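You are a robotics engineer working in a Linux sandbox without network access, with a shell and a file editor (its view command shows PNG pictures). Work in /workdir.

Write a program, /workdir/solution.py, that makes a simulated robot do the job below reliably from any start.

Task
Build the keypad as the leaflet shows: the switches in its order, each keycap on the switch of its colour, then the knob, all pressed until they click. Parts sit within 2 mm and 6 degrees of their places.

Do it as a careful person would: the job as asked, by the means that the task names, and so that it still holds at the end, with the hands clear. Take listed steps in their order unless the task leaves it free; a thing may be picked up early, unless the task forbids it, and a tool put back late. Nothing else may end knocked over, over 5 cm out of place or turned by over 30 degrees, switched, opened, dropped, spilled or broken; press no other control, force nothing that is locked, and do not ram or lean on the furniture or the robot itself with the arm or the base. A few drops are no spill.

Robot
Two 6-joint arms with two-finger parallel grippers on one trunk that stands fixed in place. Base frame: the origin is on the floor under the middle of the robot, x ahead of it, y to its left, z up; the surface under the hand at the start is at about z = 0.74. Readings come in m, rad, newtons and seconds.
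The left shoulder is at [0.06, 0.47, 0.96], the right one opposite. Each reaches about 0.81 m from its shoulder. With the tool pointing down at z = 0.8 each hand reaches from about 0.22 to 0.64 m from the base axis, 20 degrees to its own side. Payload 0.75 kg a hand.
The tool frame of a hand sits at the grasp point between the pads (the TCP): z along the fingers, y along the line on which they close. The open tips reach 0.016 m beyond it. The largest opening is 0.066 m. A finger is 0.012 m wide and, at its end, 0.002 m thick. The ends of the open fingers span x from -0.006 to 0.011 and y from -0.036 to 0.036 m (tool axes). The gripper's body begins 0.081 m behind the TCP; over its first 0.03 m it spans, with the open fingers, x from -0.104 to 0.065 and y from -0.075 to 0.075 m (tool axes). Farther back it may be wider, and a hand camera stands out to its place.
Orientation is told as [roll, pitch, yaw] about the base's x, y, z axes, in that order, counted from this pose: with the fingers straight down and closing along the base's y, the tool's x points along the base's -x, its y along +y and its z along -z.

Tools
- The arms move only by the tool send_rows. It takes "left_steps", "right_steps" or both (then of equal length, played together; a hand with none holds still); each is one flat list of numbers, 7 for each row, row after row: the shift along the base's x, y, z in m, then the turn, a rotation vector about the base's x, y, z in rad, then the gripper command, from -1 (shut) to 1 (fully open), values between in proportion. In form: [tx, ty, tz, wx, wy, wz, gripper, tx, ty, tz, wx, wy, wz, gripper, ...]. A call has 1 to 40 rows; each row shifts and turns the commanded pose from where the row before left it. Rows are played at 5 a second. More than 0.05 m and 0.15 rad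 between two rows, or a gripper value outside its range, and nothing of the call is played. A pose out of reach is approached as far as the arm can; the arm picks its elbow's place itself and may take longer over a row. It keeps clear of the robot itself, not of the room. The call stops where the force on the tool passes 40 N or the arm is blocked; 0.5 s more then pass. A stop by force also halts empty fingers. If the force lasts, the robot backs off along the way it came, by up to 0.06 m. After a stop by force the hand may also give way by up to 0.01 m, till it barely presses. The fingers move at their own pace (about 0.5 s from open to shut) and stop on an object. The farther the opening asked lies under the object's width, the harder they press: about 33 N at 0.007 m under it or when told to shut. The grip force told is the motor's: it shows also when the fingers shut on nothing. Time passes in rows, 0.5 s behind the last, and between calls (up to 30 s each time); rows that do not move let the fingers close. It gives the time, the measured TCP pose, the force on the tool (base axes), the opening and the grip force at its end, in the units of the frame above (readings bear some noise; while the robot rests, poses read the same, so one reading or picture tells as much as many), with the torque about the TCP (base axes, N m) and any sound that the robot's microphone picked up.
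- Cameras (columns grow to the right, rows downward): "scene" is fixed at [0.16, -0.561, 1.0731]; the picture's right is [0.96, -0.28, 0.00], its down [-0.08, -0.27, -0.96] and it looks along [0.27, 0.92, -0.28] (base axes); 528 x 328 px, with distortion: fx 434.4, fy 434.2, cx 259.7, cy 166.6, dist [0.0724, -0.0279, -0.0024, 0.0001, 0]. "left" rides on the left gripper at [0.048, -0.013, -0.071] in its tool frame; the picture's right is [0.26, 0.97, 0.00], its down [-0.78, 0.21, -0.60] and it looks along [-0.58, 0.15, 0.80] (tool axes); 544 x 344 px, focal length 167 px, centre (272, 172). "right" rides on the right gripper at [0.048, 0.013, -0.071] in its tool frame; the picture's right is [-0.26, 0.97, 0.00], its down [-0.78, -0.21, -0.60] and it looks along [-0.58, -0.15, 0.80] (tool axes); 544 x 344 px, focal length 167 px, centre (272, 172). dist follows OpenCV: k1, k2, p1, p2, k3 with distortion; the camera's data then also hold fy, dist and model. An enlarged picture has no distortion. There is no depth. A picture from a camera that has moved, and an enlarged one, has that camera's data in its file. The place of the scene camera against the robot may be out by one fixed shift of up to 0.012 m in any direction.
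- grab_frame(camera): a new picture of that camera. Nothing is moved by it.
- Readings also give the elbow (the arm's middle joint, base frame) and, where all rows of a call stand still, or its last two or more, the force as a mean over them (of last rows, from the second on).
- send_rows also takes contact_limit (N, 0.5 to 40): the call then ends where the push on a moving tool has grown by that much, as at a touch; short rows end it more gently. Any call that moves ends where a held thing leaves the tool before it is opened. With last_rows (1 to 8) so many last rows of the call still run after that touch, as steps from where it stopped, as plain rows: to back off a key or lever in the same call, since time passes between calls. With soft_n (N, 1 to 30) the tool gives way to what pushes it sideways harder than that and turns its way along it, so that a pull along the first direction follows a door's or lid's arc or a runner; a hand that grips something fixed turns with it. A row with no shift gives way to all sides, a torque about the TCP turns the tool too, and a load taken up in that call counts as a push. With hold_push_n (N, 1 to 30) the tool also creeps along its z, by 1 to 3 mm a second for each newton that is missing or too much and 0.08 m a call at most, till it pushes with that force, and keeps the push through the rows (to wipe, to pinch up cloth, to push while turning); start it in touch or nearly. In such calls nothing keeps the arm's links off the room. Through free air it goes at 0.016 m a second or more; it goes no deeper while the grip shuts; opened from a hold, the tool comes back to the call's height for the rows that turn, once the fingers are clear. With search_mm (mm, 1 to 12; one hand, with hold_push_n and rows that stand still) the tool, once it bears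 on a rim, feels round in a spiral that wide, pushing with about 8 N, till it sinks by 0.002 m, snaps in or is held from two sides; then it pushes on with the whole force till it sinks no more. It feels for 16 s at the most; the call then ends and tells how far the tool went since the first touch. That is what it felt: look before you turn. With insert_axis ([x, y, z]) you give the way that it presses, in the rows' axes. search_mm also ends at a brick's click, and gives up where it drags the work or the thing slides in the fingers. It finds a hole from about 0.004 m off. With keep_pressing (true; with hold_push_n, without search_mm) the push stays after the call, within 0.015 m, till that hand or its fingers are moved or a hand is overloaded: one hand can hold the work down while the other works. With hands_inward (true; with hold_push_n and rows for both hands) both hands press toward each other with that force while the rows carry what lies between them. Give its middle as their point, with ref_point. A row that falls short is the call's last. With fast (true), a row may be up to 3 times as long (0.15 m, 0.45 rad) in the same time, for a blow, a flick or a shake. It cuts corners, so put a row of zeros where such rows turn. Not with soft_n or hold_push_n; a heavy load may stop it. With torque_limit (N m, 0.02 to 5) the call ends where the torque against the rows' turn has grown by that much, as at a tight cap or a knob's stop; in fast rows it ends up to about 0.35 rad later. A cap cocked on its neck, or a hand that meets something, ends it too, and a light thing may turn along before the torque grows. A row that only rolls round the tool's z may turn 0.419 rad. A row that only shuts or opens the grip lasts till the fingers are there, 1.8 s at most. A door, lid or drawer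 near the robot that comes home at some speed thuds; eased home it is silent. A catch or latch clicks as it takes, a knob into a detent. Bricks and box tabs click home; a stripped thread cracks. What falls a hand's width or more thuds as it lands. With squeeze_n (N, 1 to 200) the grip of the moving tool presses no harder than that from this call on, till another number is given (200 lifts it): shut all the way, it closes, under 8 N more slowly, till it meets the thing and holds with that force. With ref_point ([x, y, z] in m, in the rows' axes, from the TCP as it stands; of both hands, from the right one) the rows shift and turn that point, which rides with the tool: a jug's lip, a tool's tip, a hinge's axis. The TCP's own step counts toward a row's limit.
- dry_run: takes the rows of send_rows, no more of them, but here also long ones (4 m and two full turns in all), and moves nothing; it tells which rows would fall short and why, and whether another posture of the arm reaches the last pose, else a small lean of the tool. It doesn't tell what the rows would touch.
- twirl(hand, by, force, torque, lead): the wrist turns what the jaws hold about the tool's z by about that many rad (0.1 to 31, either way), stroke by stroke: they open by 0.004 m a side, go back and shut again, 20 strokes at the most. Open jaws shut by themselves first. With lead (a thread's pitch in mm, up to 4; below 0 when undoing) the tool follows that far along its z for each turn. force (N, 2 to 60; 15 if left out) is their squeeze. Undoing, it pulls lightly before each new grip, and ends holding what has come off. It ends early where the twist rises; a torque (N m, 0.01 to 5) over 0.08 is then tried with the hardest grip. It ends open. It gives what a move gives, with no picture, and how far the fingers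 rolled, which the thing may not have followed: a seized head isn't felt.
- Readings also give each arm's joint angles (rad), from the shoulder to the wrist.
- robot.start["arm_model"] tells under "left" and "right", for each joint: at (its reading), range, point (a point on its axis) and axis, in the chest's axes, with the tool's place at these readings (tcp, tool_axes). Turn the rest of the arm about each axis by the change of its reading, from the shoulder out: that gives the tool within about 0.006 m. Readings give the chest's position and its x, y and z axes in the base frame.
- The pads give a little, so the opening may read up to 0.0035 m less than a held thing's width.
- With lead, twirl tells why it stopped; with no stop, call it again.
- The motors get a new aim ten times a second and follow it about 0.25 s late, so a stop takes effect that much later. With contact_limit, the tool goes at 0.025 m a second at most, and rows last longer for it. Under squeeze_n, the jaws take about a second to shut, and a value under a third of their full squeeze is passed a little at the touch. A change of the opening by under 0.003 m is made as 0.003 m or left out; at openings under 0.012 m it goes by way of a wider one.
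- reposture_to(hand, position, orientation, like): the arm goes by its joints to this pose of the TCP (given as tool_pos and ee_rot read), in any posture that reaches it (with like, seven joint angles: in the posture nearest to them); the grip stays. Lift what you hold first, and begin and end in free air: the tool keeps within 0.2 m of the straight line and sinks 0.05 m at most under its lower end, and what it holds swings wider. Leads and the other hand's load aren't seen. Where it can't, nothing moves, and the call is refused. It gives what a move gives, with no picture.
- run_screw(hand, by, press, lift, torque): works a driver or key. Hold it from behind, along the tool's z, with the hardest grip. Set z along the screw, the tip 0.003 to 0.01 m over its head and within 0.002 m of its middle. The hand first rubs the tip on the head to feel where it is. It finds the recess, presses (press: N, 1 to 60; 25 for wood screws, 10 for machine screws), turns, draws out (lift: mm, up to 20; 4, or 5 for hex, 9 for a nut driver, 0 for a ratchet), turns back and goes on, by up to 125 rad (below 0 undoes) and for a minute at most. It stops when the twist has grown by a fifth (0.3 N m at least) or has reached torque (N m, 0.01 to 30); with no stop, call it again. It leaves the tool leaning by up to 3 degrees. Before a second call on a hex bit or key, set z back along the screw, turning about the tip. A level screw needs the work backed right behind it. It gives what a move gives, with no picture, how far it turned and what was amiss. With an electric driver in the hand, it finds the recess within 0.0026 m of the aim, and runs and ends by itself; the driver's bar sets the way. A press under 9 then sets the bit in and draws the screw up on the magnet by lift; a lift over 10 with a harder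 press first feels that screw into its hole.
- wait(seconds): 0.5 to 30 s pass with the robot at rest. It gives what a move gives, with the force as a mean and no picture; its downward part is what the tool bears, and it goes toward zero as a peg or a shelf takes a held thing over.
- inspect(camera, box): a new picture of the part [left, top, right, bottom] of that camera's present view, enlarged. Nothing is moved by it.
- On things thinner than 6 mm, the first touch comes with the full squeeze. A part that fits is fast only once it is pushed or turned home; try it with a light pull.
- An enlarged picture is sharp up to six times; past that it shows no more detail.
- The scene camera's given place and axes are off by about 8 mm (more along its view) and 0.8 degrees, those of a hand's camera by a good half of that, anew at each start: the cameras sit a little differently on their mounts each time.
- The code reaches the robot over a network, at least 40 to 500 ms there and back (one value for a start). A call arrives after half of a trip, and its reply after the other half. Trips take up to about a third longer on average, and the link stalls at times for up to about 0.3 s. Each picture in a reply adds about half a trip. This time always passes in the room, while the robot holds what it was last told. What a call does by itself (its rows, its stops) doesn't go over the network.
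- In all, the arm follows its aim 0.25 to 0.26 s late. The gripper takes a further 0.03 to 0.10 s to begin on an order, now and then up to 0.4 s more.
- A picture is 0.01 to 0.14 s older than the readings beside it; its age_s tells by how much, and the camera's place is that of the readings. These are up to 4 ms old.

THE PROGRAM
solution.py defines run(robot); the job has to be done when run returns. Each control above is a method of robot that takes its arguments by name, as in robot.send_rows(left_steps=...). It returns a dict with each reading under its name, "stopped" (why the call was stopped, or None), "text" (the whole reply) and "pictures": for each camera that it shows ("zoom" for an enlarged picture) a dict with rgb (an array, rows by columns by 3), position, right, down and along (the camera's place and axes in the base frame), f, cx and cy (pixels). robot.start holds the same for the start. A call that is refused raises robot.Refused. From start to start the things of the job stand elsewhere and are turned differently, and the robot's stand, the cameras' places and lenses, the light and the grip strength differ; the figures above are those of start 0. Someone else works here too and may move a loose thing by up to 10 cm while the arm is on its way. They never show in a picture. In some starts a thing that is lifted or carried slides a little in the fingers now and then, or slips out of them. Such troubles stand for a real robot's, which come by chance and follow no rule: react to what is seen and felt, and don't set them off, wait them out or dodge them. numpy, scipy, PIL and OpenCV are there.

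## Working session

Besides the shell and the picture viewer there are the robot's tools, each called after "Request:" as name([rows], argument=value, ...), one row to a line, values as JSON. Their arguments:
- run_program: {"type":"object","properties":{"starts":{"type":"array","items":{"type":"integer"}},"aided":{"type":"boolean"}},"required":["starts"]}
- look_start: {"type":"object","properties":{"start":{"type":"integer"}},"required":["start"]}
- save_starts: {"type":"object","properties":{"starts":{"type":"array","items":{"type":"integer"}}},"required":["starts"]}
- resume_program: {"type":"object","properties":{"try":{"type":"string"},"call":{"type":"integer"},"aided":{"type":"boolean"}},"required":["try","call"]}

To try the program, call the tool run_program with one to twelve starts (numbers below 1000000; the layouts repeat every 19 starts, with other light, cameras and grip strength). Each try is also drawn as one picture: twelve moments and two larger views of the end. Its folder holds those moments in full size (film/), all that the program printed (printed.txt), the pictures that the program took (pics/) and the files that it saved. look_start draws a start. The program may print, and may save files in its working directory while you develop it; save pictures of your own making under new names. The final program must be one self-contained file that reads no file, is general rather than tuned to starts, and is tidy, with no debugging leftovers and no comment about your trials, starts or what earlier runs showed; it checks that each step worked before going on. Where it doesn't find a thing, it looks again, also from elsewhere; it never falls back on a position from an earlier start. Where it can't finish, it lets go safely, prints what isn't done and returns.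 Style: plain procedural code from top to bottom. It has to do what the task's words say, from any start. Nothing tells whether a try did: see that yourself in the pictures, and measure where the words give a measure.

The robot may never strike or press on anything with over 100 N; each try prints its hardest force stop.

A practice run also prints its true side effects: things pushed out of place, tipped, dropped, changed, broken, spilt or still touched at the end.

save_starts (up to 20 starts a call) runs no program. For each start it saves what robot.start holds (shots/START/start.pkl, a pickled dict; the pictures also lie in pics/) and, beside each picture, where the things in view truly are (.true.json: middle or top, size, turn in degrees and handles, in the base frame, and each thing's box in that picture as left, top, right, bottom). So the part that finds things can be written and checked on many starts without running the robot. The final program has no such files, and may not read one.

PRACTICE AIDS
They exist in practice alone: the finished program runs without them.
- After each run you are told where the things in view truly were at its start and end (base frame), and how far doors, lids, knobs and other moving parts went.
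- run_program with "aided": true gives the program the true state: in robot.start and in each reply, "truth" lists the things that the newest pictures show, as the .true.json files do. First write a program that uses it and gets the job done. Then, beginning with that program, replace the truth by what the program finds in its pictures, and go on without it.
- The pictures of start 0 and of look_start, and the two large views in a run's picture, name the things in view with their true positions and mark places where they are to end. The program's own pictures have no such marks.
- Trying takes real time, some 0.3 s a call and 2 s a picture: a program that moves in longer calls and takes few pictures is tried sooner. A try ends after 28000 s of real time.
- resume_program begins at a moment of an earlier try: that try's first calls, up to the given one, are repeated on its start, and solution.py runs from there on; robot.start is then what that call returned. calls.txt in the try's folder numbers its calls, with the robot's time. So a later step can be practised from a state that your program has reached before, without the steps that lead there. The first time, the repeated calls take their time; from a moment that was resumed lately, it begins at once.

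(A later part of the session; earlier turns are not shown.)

View /workdir/tmp/t.png

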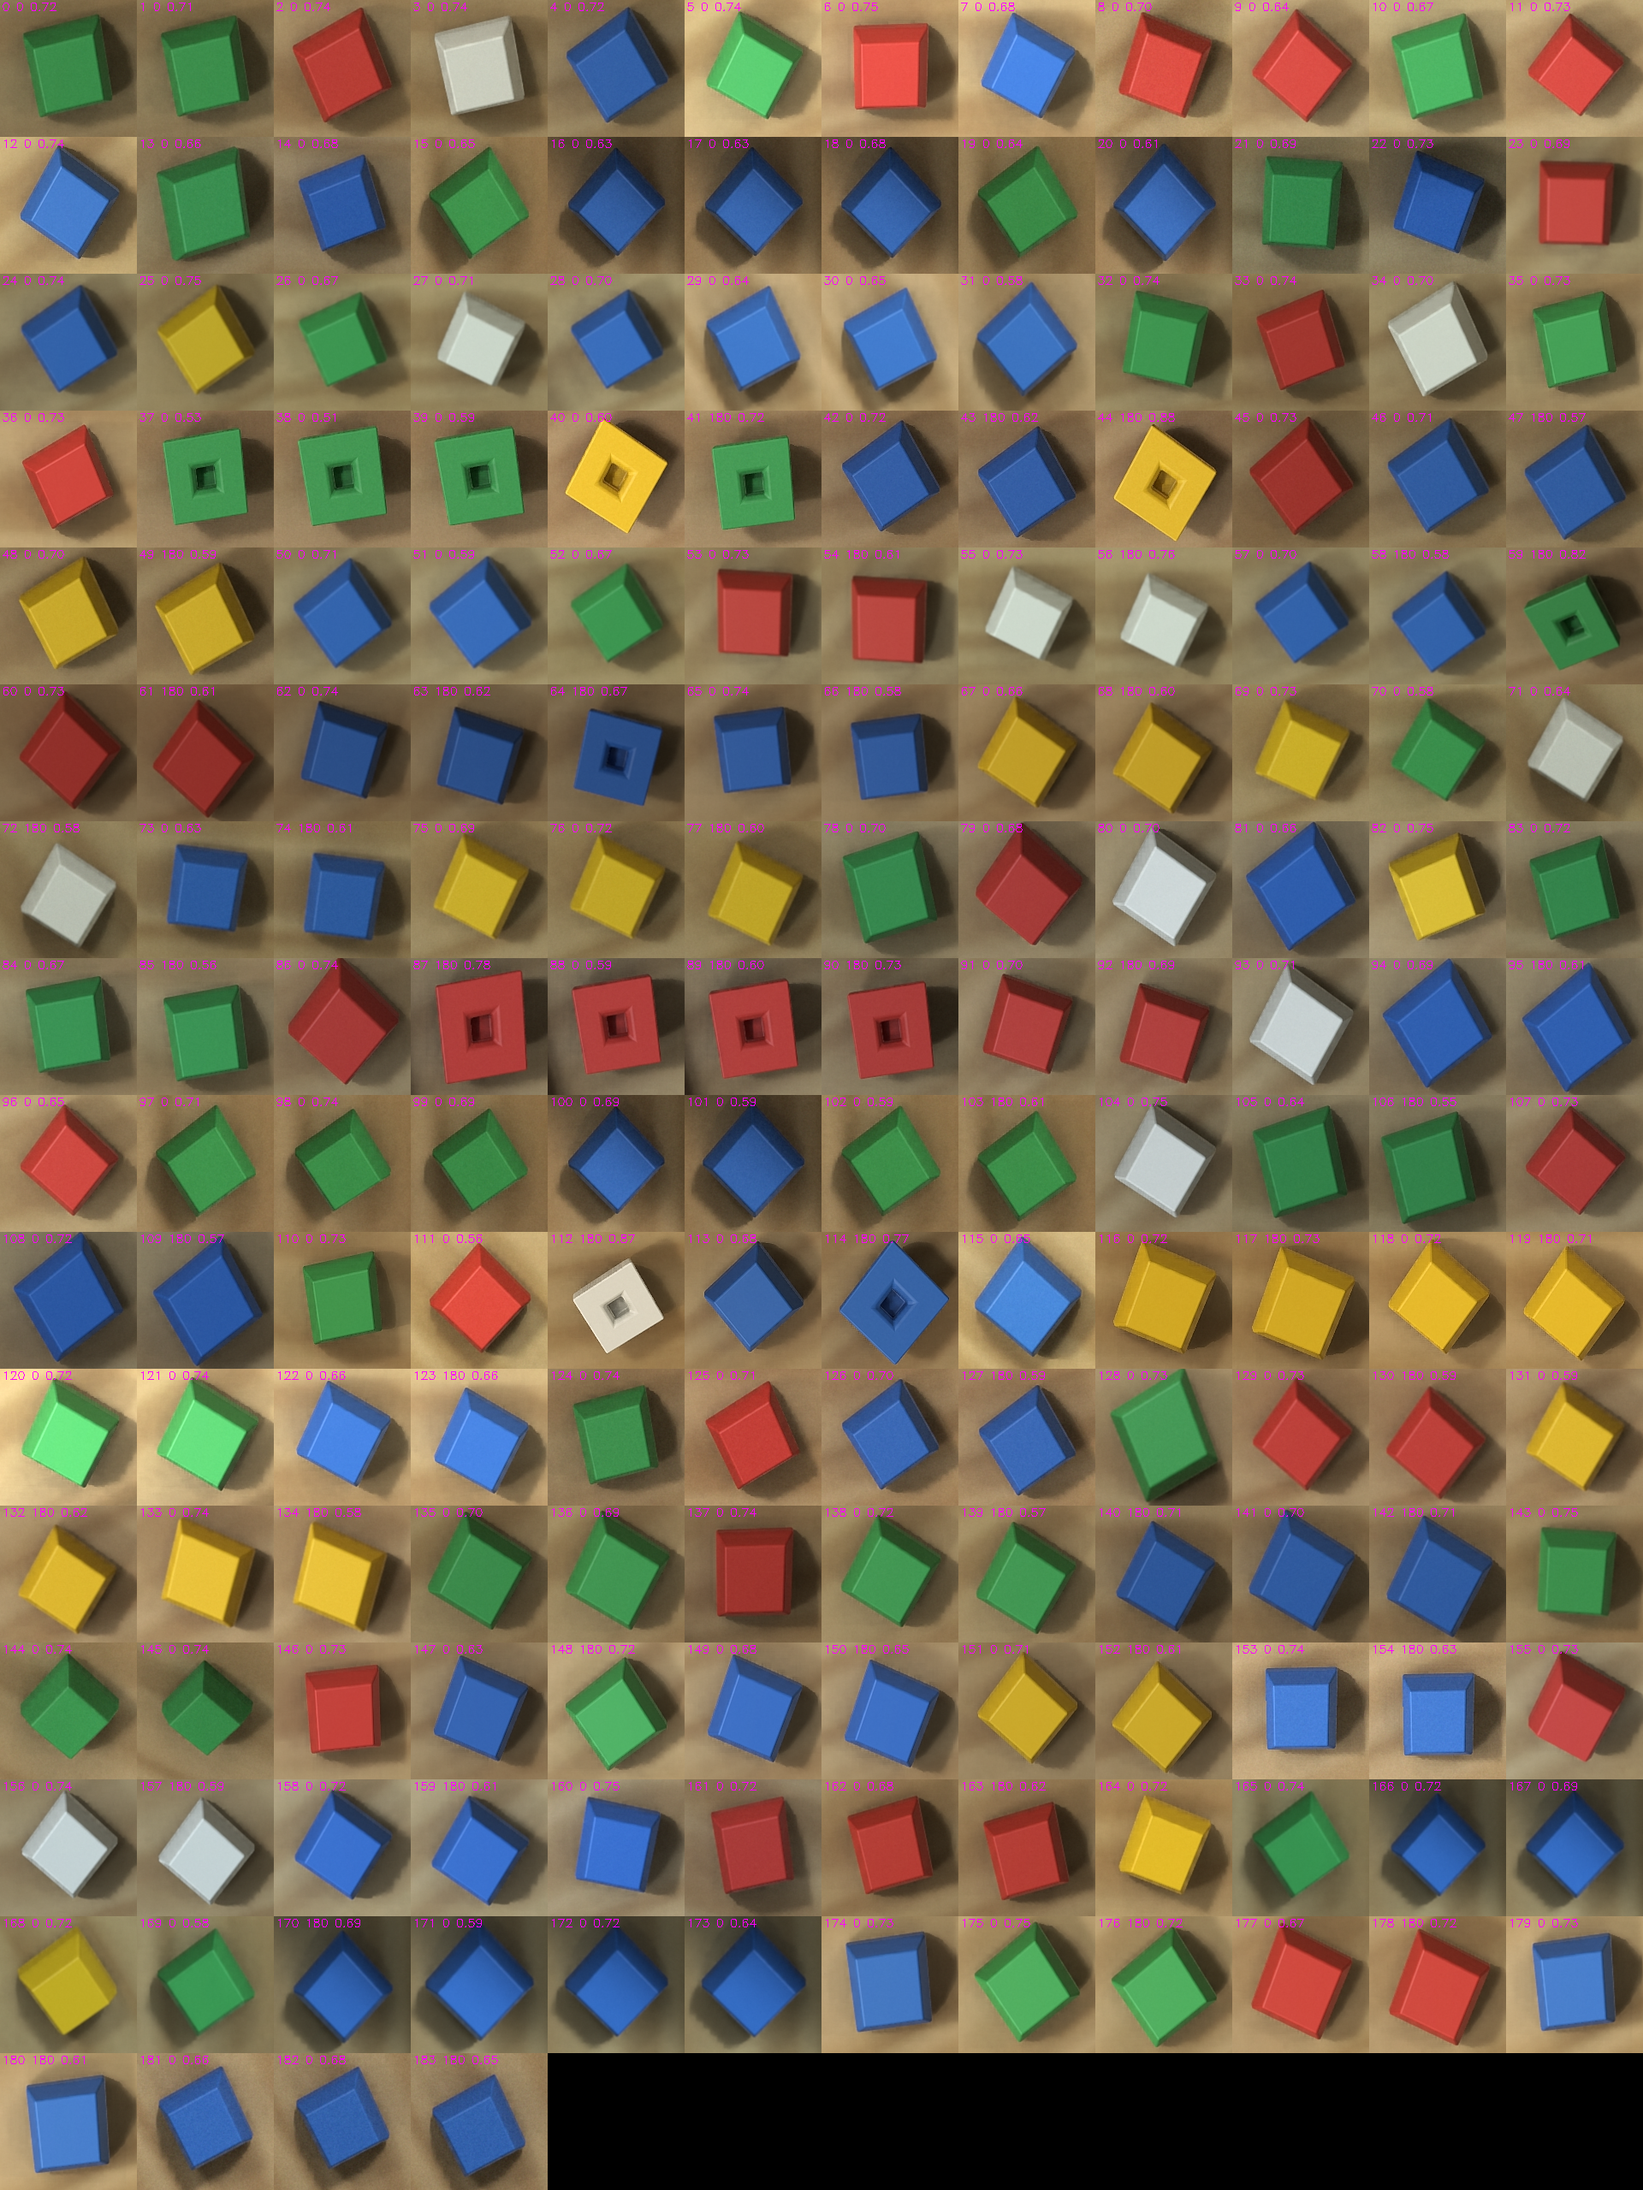

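```bash
cd /workdir && wc -l src/*.py && cat src/a_geometry.py src/b_shapes.py src/c_fit.py
```

```text
   82 src/a_geometry.py
  144 src/b_shapes.py
  109 src/c_fit.py
  203 src/d_arm.py
  117 src/e_look.py
  107 src/f_find.py
  232 src/g_plan.py
  173 src/h_search.py
  240 src/i_job.py
 1407 total
"""Builds the keypad: switches in the leaflet's order, keycaps by colour, then the knob.

Every thing is located by fitting an edge model to enlarged pictures of a hand camera. Poses are 4x4
matrices. A hand's pose is that of its fingertips: z up along the fingers, y along the closing line,
x away from the camera.
"""
import cv2
import numpy as np
from scipy.spatial import ConvexHull
from scipy.spatial.transform import Rotation
from dev import *  #dev

MM = 0.001
UP = np.array([0.0, 0.0, 1.0])
TABLE = 0.74
PLATE = TABLE + 19 * MM


# ---------------------------------------------------------------- poses

def frame(rot=None, pos=(0, 0, 0)):
    pose = np.eye(4)
    if rot is not None:
        pose[:3, :3] = rot
    pose[:3, 3] = pos
    return pose


def turn(vector):
    return cv2.Rodrigues(np.asarray(vector, float))[0]


def spin(angle, pos=(0, 0, 0)):
    return frame(turn([0, 0, angle]), pos)


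def shifted(pose, shift):
    return frame(pose[:3, :3], pose[:3, 3] + shift)


def inv(pose):
    return frame(pose[:3, :3].T, -pose[:3, :3].T @ pose[:3, 3])


def apply(pose, points):
    return np.asarray(points) @ pose[:3, :3].T + pose[:3, 3]


def gap(a, b):
    """Shift and turn from pose a to pose b, in the outer axes."""
    return np.r_[b[:3, 3] - a[:3, 3], Rotation.from_matrix(b[:3, :3] @ a[:3, :3].T).as_rotvec()]


def changed(pose, change):
    """A pose after a shift and a turn in the outer axes."""
    return frame(turn(change[3:]) @ pose[:3, :3], pose[:3, 3] + change[:3])


def offset(a, b):
    """Shift and turn from pose a to pose b, in the axes of a."""
    return gap(np.eye(4), inv(a) @ b)


def tilt_of(pose):
    """The turn about a level axis that takes the vertical to the pose's z."""
    axis = np.cross(UP, pose[:3, 2])
    size = np.linalg.norm(axis)
    return axis * np.arctan2(size, pose[2, 2]) / max(size, 1e-9)


def yaw_of(pose):
    level = turn(-tilt_of(pose)) @ pose[:3, :3]
    return np.arctan2(level[1, 0], level[0, 0])


def unit(vector):
    return vector / np.linalg.norm(vector)


def wrapped(angle):
    return (angle + np.pi) % (2 * np.pi) - np.pi


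# ---------------------------------------------------------------- shapes (sizes in mm)

def box(half_x, half_y, z, x=0.0, y=0.0):
    return np.array([[x + i * half_x, y + j * half_y, z] for i, j in ((1, 1), (-1, 1), (-1, -1), (1, -1))]) * MM


def square(half, z, x=0.0):
    return box(half, half, z, x)


def circle(radius, z, x=0.0, count=32):
    angles = np.arange(count) * 2 * np.pi / count
    return np.c_[x + radius * np.cos(angles), radius * np.sin(angles), np.full(count, z)] * MM


def solid(*rings):
    """The planes of the convex body around these points."""
    return np.unique(ConvexHull(np.vstack(rings)).equations.round(7), axis=0)


def loop(ring, dark=0):
    """Edges round a ring; dark says that the inside is the darker side."""
    return [(a, b, dark) for a, b in zip(ring, np.roll(ring, -1, axis=0))]


def posts(lower, upper):
    return [(a, b, 0) for a, b in zip(lower, upper)]


def model(edges, solids, piece=2.5 * MM):
    """Cuts edges into short pieces; solids are the bodies that may hide them."""
    pieces, dark = [], []
    for a, b, shade in edges:
        count = round(np.linalg.norm(b - a) / piece)
        cuts = np.linspace(0.06, 0.94, count + 1) if count > 1 else [0.15, 0.85]
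        pieces += [(a + (b - a) * s, a + (b - a) * t) for s, t in zip(cuts, cuts[1:])]
        dark += [shade] * (len(cuts) - 1)
    return {"pieces": np.array(pieces), "dark": np.array(dark), "solids": solids}


def switch_shape():
    """From the underside of the flange up: housing, dark well and cross-shaped stem."""
    foot, waist, top = square(7.83, 0), square(7.83, 1.79), square(6.26, 6.18)
    bars = [solid(box(x, y, 6.18), box(x, y, 10.11)) for x, y in ((2.03, 0.61), (0.61, 2.03))]
    quarter = np.array([[2.03, 0.61, 10.11], [0.61, 0.61, 10.11], [0.61, 2.03, 10.11]]) * MM
    cross = np.vstack([apply(spin(k * np.pi / 2), quarter) for k in range(4)])
    edges = loop(foot) + loop(waist) + loop(top) + posts(waist, top) + loop(square(3.62, 6.23), 1) + loop(cross)
    return model(edges, [solid(foot, waist, top)] + bars)


def switch_base():
    foot, waist, top = square(5.9, -4.95), square(6.95, -3.6), square(6.95, 0)
    return model(loop(foot) + loop(waist) + loop(top) + posts(waist, top), [solid(foot, waist, top)])


def cap_shape():
    foot, waist, top = square(8.85, 0), square(8.75, 4.52), square(6.85, 11.35)
    edges = loop(foot) + loop(waist) + loop(top) + posts(foot, waist) + posts(waist, top)
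    return model(edges, [solid(foot, waist, top)])


def knob_shape():
    foot, top = circle(10.96, 0), circle(10.96, 15.94)
    return model(loop(foot, 1) + loop(top), [solid(foot, top)])


def case_shape():
    """The plate's outline, the five sockets and the knob's shaft."""
    tip = circle(2.1, 13.5, SHAFT, 8)
    edges = loop(box(76, 25.85, 0, 0, -2)) + loop(tip)
    for x in SOCKETS:
        edges += loop(square(7.05, -0.4, x), 1)
    shaft = solid(circle(3, 0, SHAFT, 12), circle(3, 11.5, SHAFT, 12), circle(2.1, 13.5, SHAFT, 12))
    return model(edges, [shaft], 4 * MM)


def leaflet_shape():
    """The lower edge of the leaning leaflet and its view of the keypad from above."""
    edges = [(np.array([-0.05, 0, 0]), np.array([0.21, 0, 0]), 0)] + loop(box(92, 31.5, 0, 101, 44.7), 1)
    edges += loop(circle(13, 0, 169, 12) + [0, 47.1 * MM, 0], 1)
    for point in PRINTED_KEYS:
        edges += loop(square(10.8, 0) + point)
    return joined([(model(edges, [], 10 * MM), BOARD)])


def finger_shape(width):
    """The outline of both fingertips as the hand's camera sees them, and the room they take."""
    edges, solids = [], []
    for s in (-1, 1):
        y = width / 2 / MM - 0.1
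        near, far, outer = np.array([[-5.1, s * y, 0], [5.1, s * y, 0], [-4.85, s * (y + 1.88), 0]]) * MM
        edges += [(near, far, s), (far, far + 16 * MM * np.array([0.34, 0.09 * s, 1]), s),
                  (outer + 16 * MM * np.array([-0.2, 0.43 * s, 1]), outer, s)]
        solids.append(solid(box(5.6, 1.4, -0.5, 0, s * (y + 1)), box(23, 10, 60, 4, s * (y + 14))))
    return model(edges, []), solids


def joined(placed):
    """One model of several (shape, pose) pairs."""
    return {"pieces": np.vstack([apply(pose, shape["pieces"]) for shape, pose in placed]),
            "dark": np.concatenate([shape["dark"] for shape, _ in placed]),
            "solids": [planes @ inv(pose) for shape, pose in placed for planes in shape["solids"]]}


PITCH = 19.05
SOCKETS, SHAFT = -54.9 + PITCH * np.arange(5), 56
BOARD = frame(turn([np.radians(63.2), 0, 0]))
PRINTED_KEYS = np.array([[34.6 + 23.05 * k, 47.1, 0] for k in range(5)]) * MM
SHAPES = {"switch": switch_shape(), "cap": cap_shape(), "knob": knob_shape(),
          "case": case_shape(), "leaflet": leaflet_shape()}
UNDERSIDES = {"switch": switch_base(), "cap": model(loop(square(3.7, 0), 1), []),
              "knob": model(loop(circle(3.5, 0, 0, 8), 1), [])}
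TIPPED = {"switch": np.radians([52, 76, 90, 110, 137, 180]), "cap": np.radians([90, 105.5, 180]),
          "knob": np.radians([90, 180])}
WIDTH = {"switch": 15.6 * MM, "cap": 18 * MM, "knob": 22 * MM}
WIDEST_AT = {"switch": 1 * MM, "cap": 3 * MM, "knob": 8 * MM}
TOP = {"switch": 10 * MM, "cap": 11.5 * MM, "knob": 16 * MM}
RESTS_AT = {"switch": TABLE + 4.95 * MM, "cap": TABLE, "knob": TABLE, "case": PLATE}
SEAT = {"switch": 0.0, "cap": 7 * MM, "knob": 1.8 * MM}
PROUD = 1.3 * MM


def seat_of(kind, place):
    """Where a part belongs, in the case's axes."""
    return frame(None, [(SHAFT if kind == "knob" else SOCKETS[place]) * MM, 0, SEAT[kind]])


def lying(kind, tilt):
    """The pose of a part that has tipped over by an angle, in the axes of an upright one at its place."""
    pose = frame(turn([0, tilt, 0])) @ frame(None, -WIDEST_AT[kind] * UP)
    lowest = min(apply(pose, shape[kind]["pieces"])[..., 2].min() for shape in (SHAPES, UNDERSIDES))
    return shifted(pose, (TABLE - RESTS_AT[kind] - lowest) * UP)


def loose_shape(kind, tilt):
    """A part as it rests on the table; its underside counts only where it has tipped over."""
    return joined([(shape[kind], lying(kind, tilt)) for shape in (SHAPES, UNDERSIDES)]) if tilt else SHAPES[kind]


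def keypad_shape(seated):
    """The case with the parts that are on it, given as (kind, pose) pairs."""
    return joined([(SHAPES["case"], np.eye(4))] + [(SHAPES[kind], pose) for kind, pose in seated])


# ---------------------------------------------------------------- fitting a shape to pictures

def camera_pose(pic):
    u, _, vt = np.linalg.svd(np.array([pic["right"], pic["down"], pic["along"]]).T)
    return frame(u @ vt, pic["position"])


def project(pic, points):
    """Pixels of points given in the camera's axes."""
    return points[..., :2] / np.maximum(points[..., 2:], 1e-4) * pic["f"] + [pic["cx"] - 0.5, pic["cy"] - 0.5]


def hidden(points, solids, eye):
    result = np.zeros(len(points), bool)
    for planes in solids:
        depth = points @ planes[:, :3].T + planes[:, 3] + 0.03 * MM
        rate = (eye - points) @ planes[:, :3].T
        crossing = -depth / np.where(np.abs(rate) < 1e-12, 1e-12, rate)
        result |= np.where(rate < 0, crossing, 0).max(axis=1) < np.where(rate >= 0, crossing, 1).min(axis=1).clip(max=1)
    return result


def visible(pic, shape, pose):
    """The pieces that show in a picture, and the pixels of their ends."""
    ends = apply(pose, shape["pieces"])
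    pixels = project(pic, ends)
    rows, columns = pic["rgb"].shape[:2]
    inside = ((pixels > 3) & (pixels < [columns - 4, rows - 4])).all(axis=(1, 2)) & (ends[..., 2] > 0.01).all(axis=1)
    index = np.flatnonzero(inside & (np.linalg.norm(pixels[:, 1] - pixels[:, 0], axis=1) > 1))
    covered = hidden(shape["pieces"][index].reshape(-1, 3), shape["solids"], inv(pose)[:3, 3])
    covered |= hidden(ends[index].reshape(-1, 3), pic["in front"], np.zeros(3))
    index = index[~covered.reshape(-1, 2).any(axis=1)]
    return index, pixels[index]


def normals(pixels):
    along = pixels[:, 1] - pixels[:, 0]
    return along[:, ::-1] * [1, -1] / np.linalg.norm(along, axis=1, keepdims=True)


def contrast(change, dark):
    """How strong a change of colour is; none where it runs against the expected shade."""
    return np.linalg.norm(change, axis=-1) * (change.sum(axis=-1) * dark <= 0)


def find_edges(pic, pixels, dark, reach):
    """For each piece the best edge within reach pixels across it: normal, pixel and strength."""
    normal = normals(pixels)
    steps = np.arange(-reach - 1.5, reach + 1.6, 0.5)
    line = pixels[:, :1] + np.linspace(0, 1, 9)[:, None] * (pixels[:, 1:] - pixels[:, :1])
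    grid = (line[:, :, None] + steps[:, None] * normal[:, None, None]).astype(np.float32).reshape(-1, len(steps), 2)
    strip = cv2.remap(pic["smooth"], grid, None, cv2.INTER_LINEAR, borderMode=cv2.BORDER_REPLICATE)
    strip = strip.reshape(len(pixels), 9, len(steps), 3).mean(axis=1)
    slope = contrast(strip[:, 2:] - strip[:, :-2], dark[:, None])
    middle = slope[:, 1:-1]
    score = middle * (middle >= slope[:, :-2]) * (middle > slope[:, 2:]) / (1 + (2 * steps[2:-2] / reach) ** 2)
    best = score.argmax(axis=1)
    a, b, c = (slope[np.arange(len(pixels)), best + k] for k in range(3))
    shift = steps[best + 2] + np.clip(0.25 * (a - c) / np.minimum(a - 2 * b + c, -1e-6), -0.5, 0.5)
    return normal, pixels.mean(axis=1) + normal * shift[:, None], b * (score.max(axis=1) > 0)


def fit(pics, shape, pose, sigma, reaches=(8, 6, 4, 3, 2, 2)):
    """Refines a pose in the camera's axes. Also gives the share of the pieces that lie on an edge."""
    prior, stiffness = pose, 1 / np.asarray(sigma) ** 2
    for reach in reaches:
        marks = []
        for pic in pics:
            index, pixels = visible(pic, shape, pose)
            if len(index):
                edges = find_edges(pic, pixels, shape["dark"][index], reach)
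                marks.append((pic, shape["pieces"][index].mean(axis=1), *edges))
        if sum(len(mark[1]) for mark in marks) < 12:
            return prior, 0.0
        for _ in range(4):
            slopes, misses, trusts = [], [], []
            for pic, points, normal, found, strength in marks:
                seen = apply(pose, points)
                across = np.c_[normal, -(normal * seen[:, :2]).sum(axis=1) / seen[:, 2]]
                slope = across * (pic["f"] / seen[:, 2:]) @ pose[:3, :3]
                slopes.append(np.c_[slope, np.cross(points, slope)])
                misses.append(((found - project(pic, seen)) * normal).sum(axis=1))
                trusts.append(strength ** 2 / (strength ** 2 + 9))
            slope, miss, trust = np.vstack(slopes), np.concatenate(misses), np.concatenate(trusts)
            weight = trust / (1 + (miss / (0.3 * reach)) ** 2)
            step = np.linalg.solve(slope.T @ (slope * weight[:, None]) + np.diag(stiffness),
                                   slope.T @ (weight * miss) + stiffness * offset(pose, prior))
            pose = pose @ frame(turn(step[3:]), step[:3])
    return pose, float(np.mean(trust * (np.abs(miss) < 1)))


def slide(pic, shape, pose, reach):
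    """Slides a shape across the picture, by up to reach pixels, to where its edges match best."""
    index, pixels = visible(pic, shape, pose)
    if len(index) < 12:
        return pose
    image = cv2.GaussianBlur(pic["smooth"], (0, 0), 1.2)
    image = cv2.copyMakeBorder(image, reach, reach, reach, reach, cv2.BORDER_REPLICATE)
    by_u, by_v = cv2.Sobel(image, -1, 1, 0) / 8, cv2.Sobel(image, -1, 0, 1) / 8
    middles, score = pixels.mean(axis=1).round().astype(int), 0
    for (u, v), normal, dark in zip(middles, normals(pixels).tolist(), shape["dark"][index]):
        window = np.s_[v:v + 2 * reach + 1, u:u + 2 * reach + 1]
        strength = contrast(by_u[window] * normal[0] + by_v[window] * normal[1], dark)
        score = score + strength / (strength + 5)
    v, u = np.unravel_index(score.argmax(), score.shape)
    depth = apply(pose, shape["pieces"][index].mean(axis=(0, 1)))[2]
    return shifted(pose, np.array([u - reach, v - reach, 0]) * depth / pic["f"])
```

```bash
cd /workdir && cat src/d_arm.py src/e_look.py src/f_find.py
```

```text
# ---------------------------------------------------------------- the arms

JOINTS = [0, 1, 3, 4, 5, 6]
STIFFNESS = np.array([43, 265, 227, 10.4, 37, 10.4])
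TIPS = frame(np.diag([-1.0, 1, -1]), [3 * MM, 0, 16 * MM])


def read_tips(reply, name):
    rot = Rotation.from_euler("xyz", reply[name + "_ee_rot"]).as_matrix()
    return frame(rot @ TIPS[:3, :3], reply[name + "_tool_pos"]) @ TIPS


def new_arm(robot, name):
    start = robot.start
    links = start["arm_model"][name]
    chest = frame(np.array(start["chest axes"]).T, start["chest position"])
    u, _, vt = np.linalg.svd(np.array(links["tool_axes"]).T)
    pic = robot.grab_frame(camera=name)["pictures"][name]
    read = read_tips(start, name)
    mount = inv(read) @ camera_pose(pic)
    arm = {"robot": robot, "name": name, "lens": {key: pic[key] for key in ("f", "cx", "cy")},
           "size": np.array(pic["rgb"].shape[1::-1]), "told mount": mount, "mount": mount, "calibrated": False,
           "zero": np.array(links["at"])[JOINTS], "range": np.array(links["range"])[JOINTS],
           "points": apply(chest, np.array(links["point"])[JOINTS]),
           "axes": [unit(chest[:3, :3] @ axis) for axis in np.array(links["axis"])[JOINTS]],
           "hand": chest @ frame(u @ vt, links["tcp"]) @ TIPS,
           "aim": read, "side": np.zeros(6), "tilt": np.eye(3), "lift": 0.0, "held": None, "clicked": False,
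           "opening": start[name + "_grip_width"]}
    arm["joints"] = arm["zero"]
    take_readings(arm, start)
    return arm


def forward(arm, joints):
    """The hand's pose at these joint angles, and how it moves with each."""
    pose, points, axes = np.eye(4), [], []
    for axis, point, angle in zip(arm["axes"], arm["points"], joints - arm["zero"]):
        points.append(apply(pose, point))
        axes.append(pose[:3, :3] @ axis)
        rot = turn(axis * angle)
        pose = pose @ frame(rot, point - rot @ point)
    pose = pose @ arm["hand"]
    return pose, np.vstack([np.cross(axes, pose[:3, 3] - np.array(points)).T, np.transpose(axes)])


def solve(arm, pose, joints):
    """Joint angles for a pose, searched from the given ones, and whether they reach it."""
    for _ in range(20):
        reached, slopes = forward(arm, joints)
        miss = gap(reached, pose)
        if np.abs(miss).max() < 1e-5:
            return joints, True
        step = np.linalg.solve(slopes.T @ slopes + 1e-6 * np.eye(6), slopes.T @ miss)
        joints = joints + step / max(1, np.abs(step).max() / 0.4)
    return joints, False


def outward(arm, pose):
    return unit((pose[:3, 3] - arm["points"][0]) * [1, 1, 0])


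def radius(arm, pose):
    return np.linalg.norm((pose[:3, 3] - arm["points"][0])[:2])


def corrected(arm, read):
    """The readings are tilted and too high or low by what the camera last showed; this takes it out."""
    return frame(arm["tilt"] @ read[:3, :3], read[:3, 3] + arm["lift"] * UP)


def as_read(arm, pose):
    return frame(arm["tilt"].T @ pose[:3, :3], pose[:3, 3] - arm["lift"] * UP)


def hand(arm):
    return corrected(arm, arm["read"])


def take_readings(arm, reply):
    name = arm["name"]
    arm["read"] = read_tips(reply, name)
    arm["joints"] = solve(arm, arm["read"], np.array(reply[name + "_joint angles"])[JOINTS])[0]
    arm["width"] = reply[name + "_grip_width"]
    arm["force"] = np.array(reply.get(name + "_mean force", reply[name + "_wrist_force"]))


def send(arm, aims):
    """Commands the hand through these poses. Tells whether it got through unhindered."""
    lag = arm["aim"][:3, 3] - arm["read"][:3, 3]
    grip = np.clip(arm["opening"] / 0.033 - 1, -1, 1)
    for first in range(0, len(aims), 40):
        batch = aims[first:first + 40]
        steps = [float(value) for a, b in zip([arm["aim"]] + batch, batch)
                 for value in (*gap(a @ inv(TIPS), b @ inv(TIPS)), grip)]
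        try:
            reply = arm["robot"].send_rows(**{arm["name"] + "_steps": steps})
        except arm["robot"].Refused:
            log("  NO refused")  #dev
            return False
        take_readings(arm, reply)
        sounds = " ".join(text for text in reply["text"].splitlines() if text.startswith("heard"))
        arm["clicked"] = arm["clicked"] or "snap" in sounds or "click" in sounds
        log_move(arm, aims, reply)  #dev
        if reply["stopped"] or "out of reach" in reply["text"]:
            arm["aim"] = arm["read"] if reply["stopped"] else shifted(arm["read"], lag)
            return False
        arm["aim"] = batch[-1]
    return True


def set_opening(arm, opening):
    arm["opening"] = opening
    return send(arm, [arm["aim"]] * 2)


def play(arm, pose):
    """How far each joint trails its command while it moves; the shoulder's grows with its load."""
    return np.array([4.5, 24 * radius(arm, pose), 5.5, 1.5, 2.5, 3]) * 0.001


def sweep(arm, poses):
    """Leads the hand through close-set poses, with each joint's command ahead by its play."""
    joints, side = arm["joints"], arm["side"]
    bias = gap(forward(arm, joints + side * play(arm, arm["read"]))[0], arm["aim"])
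    aims = []
    for pose in poses:
        ahead, reached = solve(arm, as_read(arm, pose), joints)
        if reached:
            side = np.clip(side + (ahead - joints) / 0.002, -1, 1)
            joints = ahead
        aim = forward(arm, joints + side * play(arm, pose))[0]
        aims += line(aims[-1] if aims else arm["aim"], changed(aim, bias), 0.045, 0.14)
    arm["side"] = side
    return send(arm, aims + aims[-1:])


def line(a, b, step=0.025, angle=0.11):
    """Evenly set poses from just after a to b."""
    change = gap(a, b)
    count = int(max(np.linalg.norm(change[:3]) / step, np.linalg.norm(change[3:]) / angle)) + 1
    return [changed(a, change * share) for share in np.arange(1, count + 1) / count]


def creep(arm, shift):
    """A small shift of the command; the hand follows it closely while no joint turns back."""
    aims = line(arm["aim"], shifted(arm["aim"], shift), 0.004)
    return send(arm, aims + aims[-1:])


def upward(pose, height):
    """Poses straight up, close-set at first, where the joints turn back."""
    near = shifted(pose, min(height, 0.004) * UP)
    return line(pose, near, 0.002) + line(near, shifted(pose, height * UP), 0.012) if height > 0 else []


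def rise(arm, height):
    return sweep(arm, upward(hand(arm), height))


def choose_slant(arm, goal, towards=UP):
    """Sets the way down to a goal: a little outward and sideways, so that no joint stops or turns back on it."""
    out = outward(arm, goal)
    across = np.cross(UP, out)
    arm["slant"] = 0.25 * out + np.copysign(0.25, across @ towards) * across - UP


def above(arm, goal, height):
    return shifted(goal, -height * arm["slant"])


def run_in(arm, goal, height):
    """Comes down the slant to a height over the goal, in the goal's attitude."""
    a, b = above(arm, goal, height + 0.012), above(arm, goal, height)
    return sweep(arm, line(hand(arm), a) + line(a, b, 0.005))


def creep_to(arm, goal, heights):
    return all(creep(arm, above(arm, goal, height)[:3, 3] - hand(arm)[:3, 3]) for height in heights)


def lower(arm, distance):
    """Creeps on down, by a distance at the most, till something holds the hand back or clicks."""
    start = arm["read"][2, 3]
    for asked in np.arange(0.0025, distance + 0.0025, 0.0025):
        moved = creep(arm, arm["slant"] * [0.001, 0.001, 0.0025])
        if not moved or arm["clicked"] or asked - (start - arm["read"][2, 3]) > 0.002:
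            break


def press(arm, limit, floor):
    """Pushes straight down ever harder, till it clicks or force or height is at its limit, and eases off."""
    start, slopes = arm["aim"], forward(arm, arm["joints"])[1]
    per_newton = slopes @ (slopes[:3].T @ -UP / STIFFNESS)
    aims, force = [], 0
    while not arm["clicked"] and arm["force"][2] < limit and force < limit + 15 and hand(arm)[2, 3] > floor:
        force += np.clip(limit + 1 - arm["force"][2], 2, 4)
        aims.append(changed(start, per_newton * force))
        if not send(arm, aims[-1:] * 2):
            return
    log("  pressed", arm["clicked"], arm["force"], "cmd", force)  #dev
    send(arm, aims[-2::-2] + [start])


# ---------------------------------------------------------------- looking with a hand's camera

def eye(arm):
    return hand(arm) @ arm["mount"]


def look(arm, point, zoom):
    """An enlarged picture round a point, with the bodies that stand in front: the fingers and what they hold."""
    half = arm["size"] / 2 / zoom
    centre = np.clip(project(arm["lens"], apply(inv(eye(arm)), point)), half + 0.01, arm["size"] - half - 0.01)
    reply = arm["robot"].inspect(camera=arm["name"], box=np.r_[centre - half, centre + half].tolist())
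    pic = dict(reply["pictures"]["zoom"])
    arm["read"] = camera_pose(pic) @ inv(arm["told mount"])
    pic["smooth"] = cv2.GaussianBlur(pic["rgb"].astype(np.float32), (0, 0), 0.7)
    bodies = finger_shape(arm["width"])[1]
    if arm["held"]:
        bodies += [planes @ inv(arm["held"]["in hand"]) for planes in SHAPES[arm["held"]["kind"]]["solids"]]
    pic["in front"] = [planes @ arm["mount"] for planes in bodies]
    log_truth(reply)  #dev
    return pic


def calibrate(arm):
    """Finds how the camera really sits on the hand from where it sees the fingertips."""
    pic = look(arm, hand(arm)[:3, 3], 3)
    pic["in front"] = []
    shape = finger_shape(arm["width"])[0]
    starts = [slide(pic, shape, shifted(inv(arm["told mount"]), depth * MM * UP), 90) for depth in range(-18, 19, 6)]
    fits = [fit([pic], shape, start, [0.01] * 3 + [0.006] * 3, (20, 14, 10, 8, 6, 4, 3, 2, 2)) for start in starts]
    pose, quality = max(fits, key=lambda found: found[1])
    log("calibrate", arm["name"], round(quality, 2), fmt(offset(inv(arm["told mount"]), pose)))  #dev
    show([pic], shape, pose, "fingers")  #dev
    if quality > 0.85:
        arm["mount"], arm["calibrated"] = inv(pose), True
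    return arm["calibrated"]


def stand(arm, kind, seen):
    """Takes a pose in the camera's axes as that of a thing upright on the table, and corrects the readings by it."""
    arm["tilt"] = turn(-tilt_of(eye(arm) @ seen)) @ arm["tilt"]
    arm["lift"] += RESTS_AT[kind] - (eye(arm) @ seen)[2, 3]
    return spin(yaw_of(eye(arm) @ seen), (eye(arm) @ seen)[:3, 3])


def best_fit(arm, pics, guesses, reach, sigma):
    """Fits each (shape, pose) guess from up to reach away. Gives the best: its index, its pose as seen, its quality."""
    fits = []
    for shape, pose in guesses:
        seen = inv(eye(arm)) @ pose
        pixels = int(reach * pics[0]["f"] / np.linalg.norm(seen[:3, 3]))
        fits.append(fit(pics, shape, slide(pics[0], shape, seen, pixels) if pixels else seen, sigma))
    index = int(np.argmax([quality for _, quality in fits]))
    log("  fit", sys._getframe(1).f_code.co_name, np.round([q for _, q in fits] if len(fits) < 20 else sorted(q for _, q in fits)[-5:], 2), "vs guess", fmt(gap(guesses[index][1], eye(arm) @ fits[index][0])), "tilt", np.degrees(tilt_of(frame(arm["tilt"]))).round(1), round(arm["lift"] * 1000, 1))  #dev
    show(pics, guesses[index][0], fits[index][0], sys._getframe(1).f_code.co_name)  #dev
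    return index, *fits[index]


def at_depths(arm, shape, pose):
    """Guesses nearer to the camera and farther off, since a fit can catch on the wrong one of two close edges."""
    ray = unit(pose[:3, 3] - eye(arm)[:3, 3])
    return [(shape, shifted(pose, step * MM * ray)) for step in (0, -2.5, 2.5, 5)]


def sight_part(arm, part, reach):
    """Renews the pose of a loose part, and tells whether it is still there."""
    pic = look(arm, apply(part["pose"], 0.004 * UP), 6)
    guesses = at_depths(arm, loose_shape(part["kind"], part["tilt"]), part["pose"])
    _, seen, quality = best_fit(arm, [pic], guesses, reach, [0.004] * 3 + [0.01, 0.01, 0.1])
    if quality > 0.45:
        part["pose"] = stand(arm, part["kind"], seen)
    return quality > 0.45


def sight_keypad(arm, world, seat, reach, extra=()):
    """Renews the pose of the case with all that sits on it, from a wide picture and a close one of the given seat."""
    centre = apply(world["case"], seat[:3, 3])
    pics = [look(arm, (centre + world["case"][:3, 3]) / 2, 1.7), look(arm, centre, 4)]
    sigma = [0.004] * 3 + [0.01, 0.01, 0.03] if reach else [0.001] * 3 + [0.002] * 3
    shape = keypad_shape(world["seated"] + list(extra))
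    yaws = (0, -0.035, 0.035) if reach > 0.005 else (0,)
    guesses = [(shape, world["case"] @ seat @ spin(yaw) @ inv(seat)) for yaw in yaws]
    _, seen, quality = best_fit(arm, pics, guesses, reach, sigma)
    one_key_off = [(shape, eye(arm) @ seen @ frame(None, [step * MM, 0, 0])) for step in (-PITCH, PITCH)]
    if quality < 0.4 or (reach > 0.005 and best_fit(arm, pics, one_key_off, reach, sigma)[2] > quality + 0.06):
        return False
    world["case"] = stand(arm, "case", seen)
    return True


def sight_seated(arm, world, kind, seat):
    """How far a part is from its seat, as shift and turn; None where it is not seen there."""
    pose = world["case"] @ seat
    pic = look(arm, apply(pose, 0.006 * UP), 6)
    guesses = [(SHAPES[kind], shifted(pose, height * UP)) for height in (0, 2 * MM)]
    _, seen, quality = best_fit(arm, [pic], guesses, 0.003, [0.003] * 3 + [0.03] * 3)
    log("  seated", kind, fmt(offset(pose, eye(arm) @ seen)))  #dev
    return offset(pose, eye(arm) @ seen) if quality > 0.4 else None


def holding(arm):
    return arm["held"] is not None and arm["width"] > 0.55 * WIDTH[arm["held"]["kind"]]


def sight_held(arm):
    """Checks that the part is still between the fingers and measures how it sits there."""
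    if not holding(arm):
        return False
    part = arm["held"]
    pic = look(arm, apply(hand(arm) @ part["in hand"], 0.004 * UP), 6)
    pic["in front"] = pic["in front"][:2]
    guesses = at_depths(arm, SHAPES[part["kind"]], hand(arm) @ part["in hand"])
    _, seen, quality = best_fit(arm, [pic], guesses, 0.004, [0.003] * 3 + [0.01, 0.05, 0.01])
    log("  held", fmt(offset(np.eye(4), arm["mount"] @ seen)), "width", arm["width"])  #dev
    if quality > 0.4:
        part["in hand"] = arm["mount"] @ seen
    return quality > 0.4


# ---------------------------------------------------------------- finding things by their colours

CELL = 2 * MM
GRID = np.stack(np.mgrid[0.1:0.9:CELL, -0.6:0.6:CELL], axis=-1)
WOOD = (0.17, 0.34)
HUES = {"wood": (0, 0), "floor": (0.2, 0.06), "dark floor": (0.33, 0.45), "neutral": (-0.13, -0.25),
        "green": (-0.7, 0.15), "red": (0.65, -0.15), "blue": (-0.55, -0.7), "yellow": (0.02, 0.65)}
VIVID = ("green", "red", "blue", "yellow")


def blur(image, cells):
    return cv2.GaussianBlur(image.astype(np.float32), (0, 0), cells)


def grown(mask, cells):
    disc = cv2.getStructuringElement(cv2.MORPH_ELLIPSE, (2 * cells + 1, 2 * cells + 1))
    return cv2.dilate(mask.astype(np.uint8), disc) > 0


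def cell_of(point):
    return tuple(np.clip((point[:2] - GRID[0, 0]) / CELL, 0, np.array(GRID.shape[:2]) - 1).round().astype(int))


def colour_masks(pic):
    """Sorts the pixels by colour. Hues are log ratios of red, green and blue, counted from the table's wood."""
    logs = np.log(pic["smooth"] + 8)
    hue, light = logs[..., :2] - logs[..., 1:], logs.mean(axis=2)
    wood = np.linalg.norm(hue - WOOD, axis=2) < 0.1
    hue -= np.median(hue[wood], axis=0) if wood.mean() > 0.03 else WOOD
    light -= np.median(light[wood] if wood.mean() > 0.03 else light)
    nearest = np.argmin([np.linalg.norm(hue - centre, axis=2) for centre in HUES.values()], axis=0)
    masks = {name: nearest == index for index, name in enumerate(HUES)}
    masks["wood"] &= light > -1
    light -= blur(light * masks["wood"], 20) / blur(masks["wood"] + 0.01, 20)
    masks["white"] = masks["neutral"] & (light > 0.12)
    masks["black"] = masks["neutral"] & (light < -0.55)
    masks["grey"] = masks["neutral"] & ~masks["white"] & ~masks["black"]
    masks["vivid"] = np.any([masks[name] for name in VIVID], axis=0)
    masks["keypad"] = masks["grey"] | masks["white"] | masks["vivid"]
    masks["shown"] = np.ones_like(wood)
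    return masks


def top_view(pic, camera, masks, height):
    """The masks laid on a level plane."""
    points = apply(inv(camera), np.dstack([GRID, np.full(GRID.shape[:2], height)]))
    pixels = project(pic, points).clip(-9, 9999).astype(np.float32)
    return {name: cv2.remap(mask.astype(np.uint8), pixels, None, cv2.INTER_NEAREST) > 0 for name, mask in masks.items()}


def find_spots(view):
    """Patches of a part's size that lie on the wood, as (colour, place) pairs."""
    spots = []
    for hue in VIVID + ("neutral",):
        patches = view[hue] & ~grown(view["blue"], 2) if hue == "neutral" else view[hue]
        patches = grown(~grown(~patches, 1), 1)
        count, labels, stats, _ = cv2.connectedComponentsWithStats(grown(patches, 1).astype(np.uint8))
        for label in np.flatnonzero(stats[:, 2:4].max(axis=1) < 30):
            patch = (labels == label) & patches
            ring = grown(patch, 5) & ~grown(patch, 2)
            colour = hue if hue in VIVID else max(("white", "black"), key=lambda name: view[name][patch].sum())
            if ((8 if hue in VIVID else 20) < patch.sum() < 330 and view["shown"][grown(patch, 2)].all()
                    and view["wood"][ring].mean() > 0.5 and view[colour][patch].mean() > 0.15):
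                spots.append((colour, np.append(GRID[patch].mean(axis=0), TABLE)))
    return spots


def find_pattern(view, groups, yaws):
    """The pose at which groups of marks (mm) lie best on their colours, after the product of the shares that do."""
    maps = {colour: blur(view[colour], 1.5) for colour, _ in groups}
    best = (0, np.eye(4))
    for yaw in yaws:
        score = 1
        for colour, marks in groups:
            kernel = np.zeros((101, 101), np.float32)
            cells = (np.array(marks) @ turn([0, 0, yaw])[:2, :2].T * MM / CELL).round().astype(int) + 50
            kernel[tuple(cells.T)] = 1 / len(marks)
            score = score * cv2.filter2D(maps[colour], -1, kernel, borderType=cv2.BORDER_CONSTANT)
        if score.max() > best[0]:
            best = (float(score.max()), spin(yaw, [*GRID.reshape(-1, 2)[score.argmax()], TABLE]))
    return best


def find_case(pic, camera, masks):
    """Finds the case as a bar on the wood; which end is which stays open."""
    along = range(-70, 71, 14)
    groups = [("keypad", [(x, y) for x in along for y in (-19, -13, 13, 19)]),
              ("wood", [(x, y) for x in along for y in (36, 42)]),
              ("wood", [(x, y) for x in along for y in (-36, -42)]),
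              ("wood", [(x, y) for x in (-94, -87, 87, 94) for y in (-16, 0, 16)])]
    score, pose = find_pattern(top_view(pic, camera, masks, TABLE + 0.012), groups, np.radians(range(0, 180, 4)))
    log("  find_case", round(score, 2), pose[:2, 3] * 1000, round(np.degrees(yaw_of(pose))))  #dev
    return score, shifted(pose, (PLATE - TABLE) * UP)


def find_leaflet(pic, camera, masks):
    """Finds the leaflet by the row of keys in its view from above."""
    middle = apply(BOARD, PRINTED_KEYS[2])
    groups = [("vivid", [(23 * k + x, 0) for k in range(-2, 3) for x in (-5, 5)]),
              ("black", [(83, 0), (93, 0)]),
              ("grey", [(x, 20) for x in range(-46, 93, 23)] + [(-66, 0), (66, 0)]),
              ("grey", [(x, -21) for x in range(-46, 93, 23)])]
    score, pose = find_pattern(top_view(pic, camera, masks, TABLE + middle[2]), groups, np.radians(range(-180, 1, 4)))
    log("  find_leaflet", round(score, 2), pose[:2, 3] * 1000, round(np.degrees(yaw_of(pose))))  #dev
    return score, pose @ frame(None, middle * [-1, -1, 0])
```

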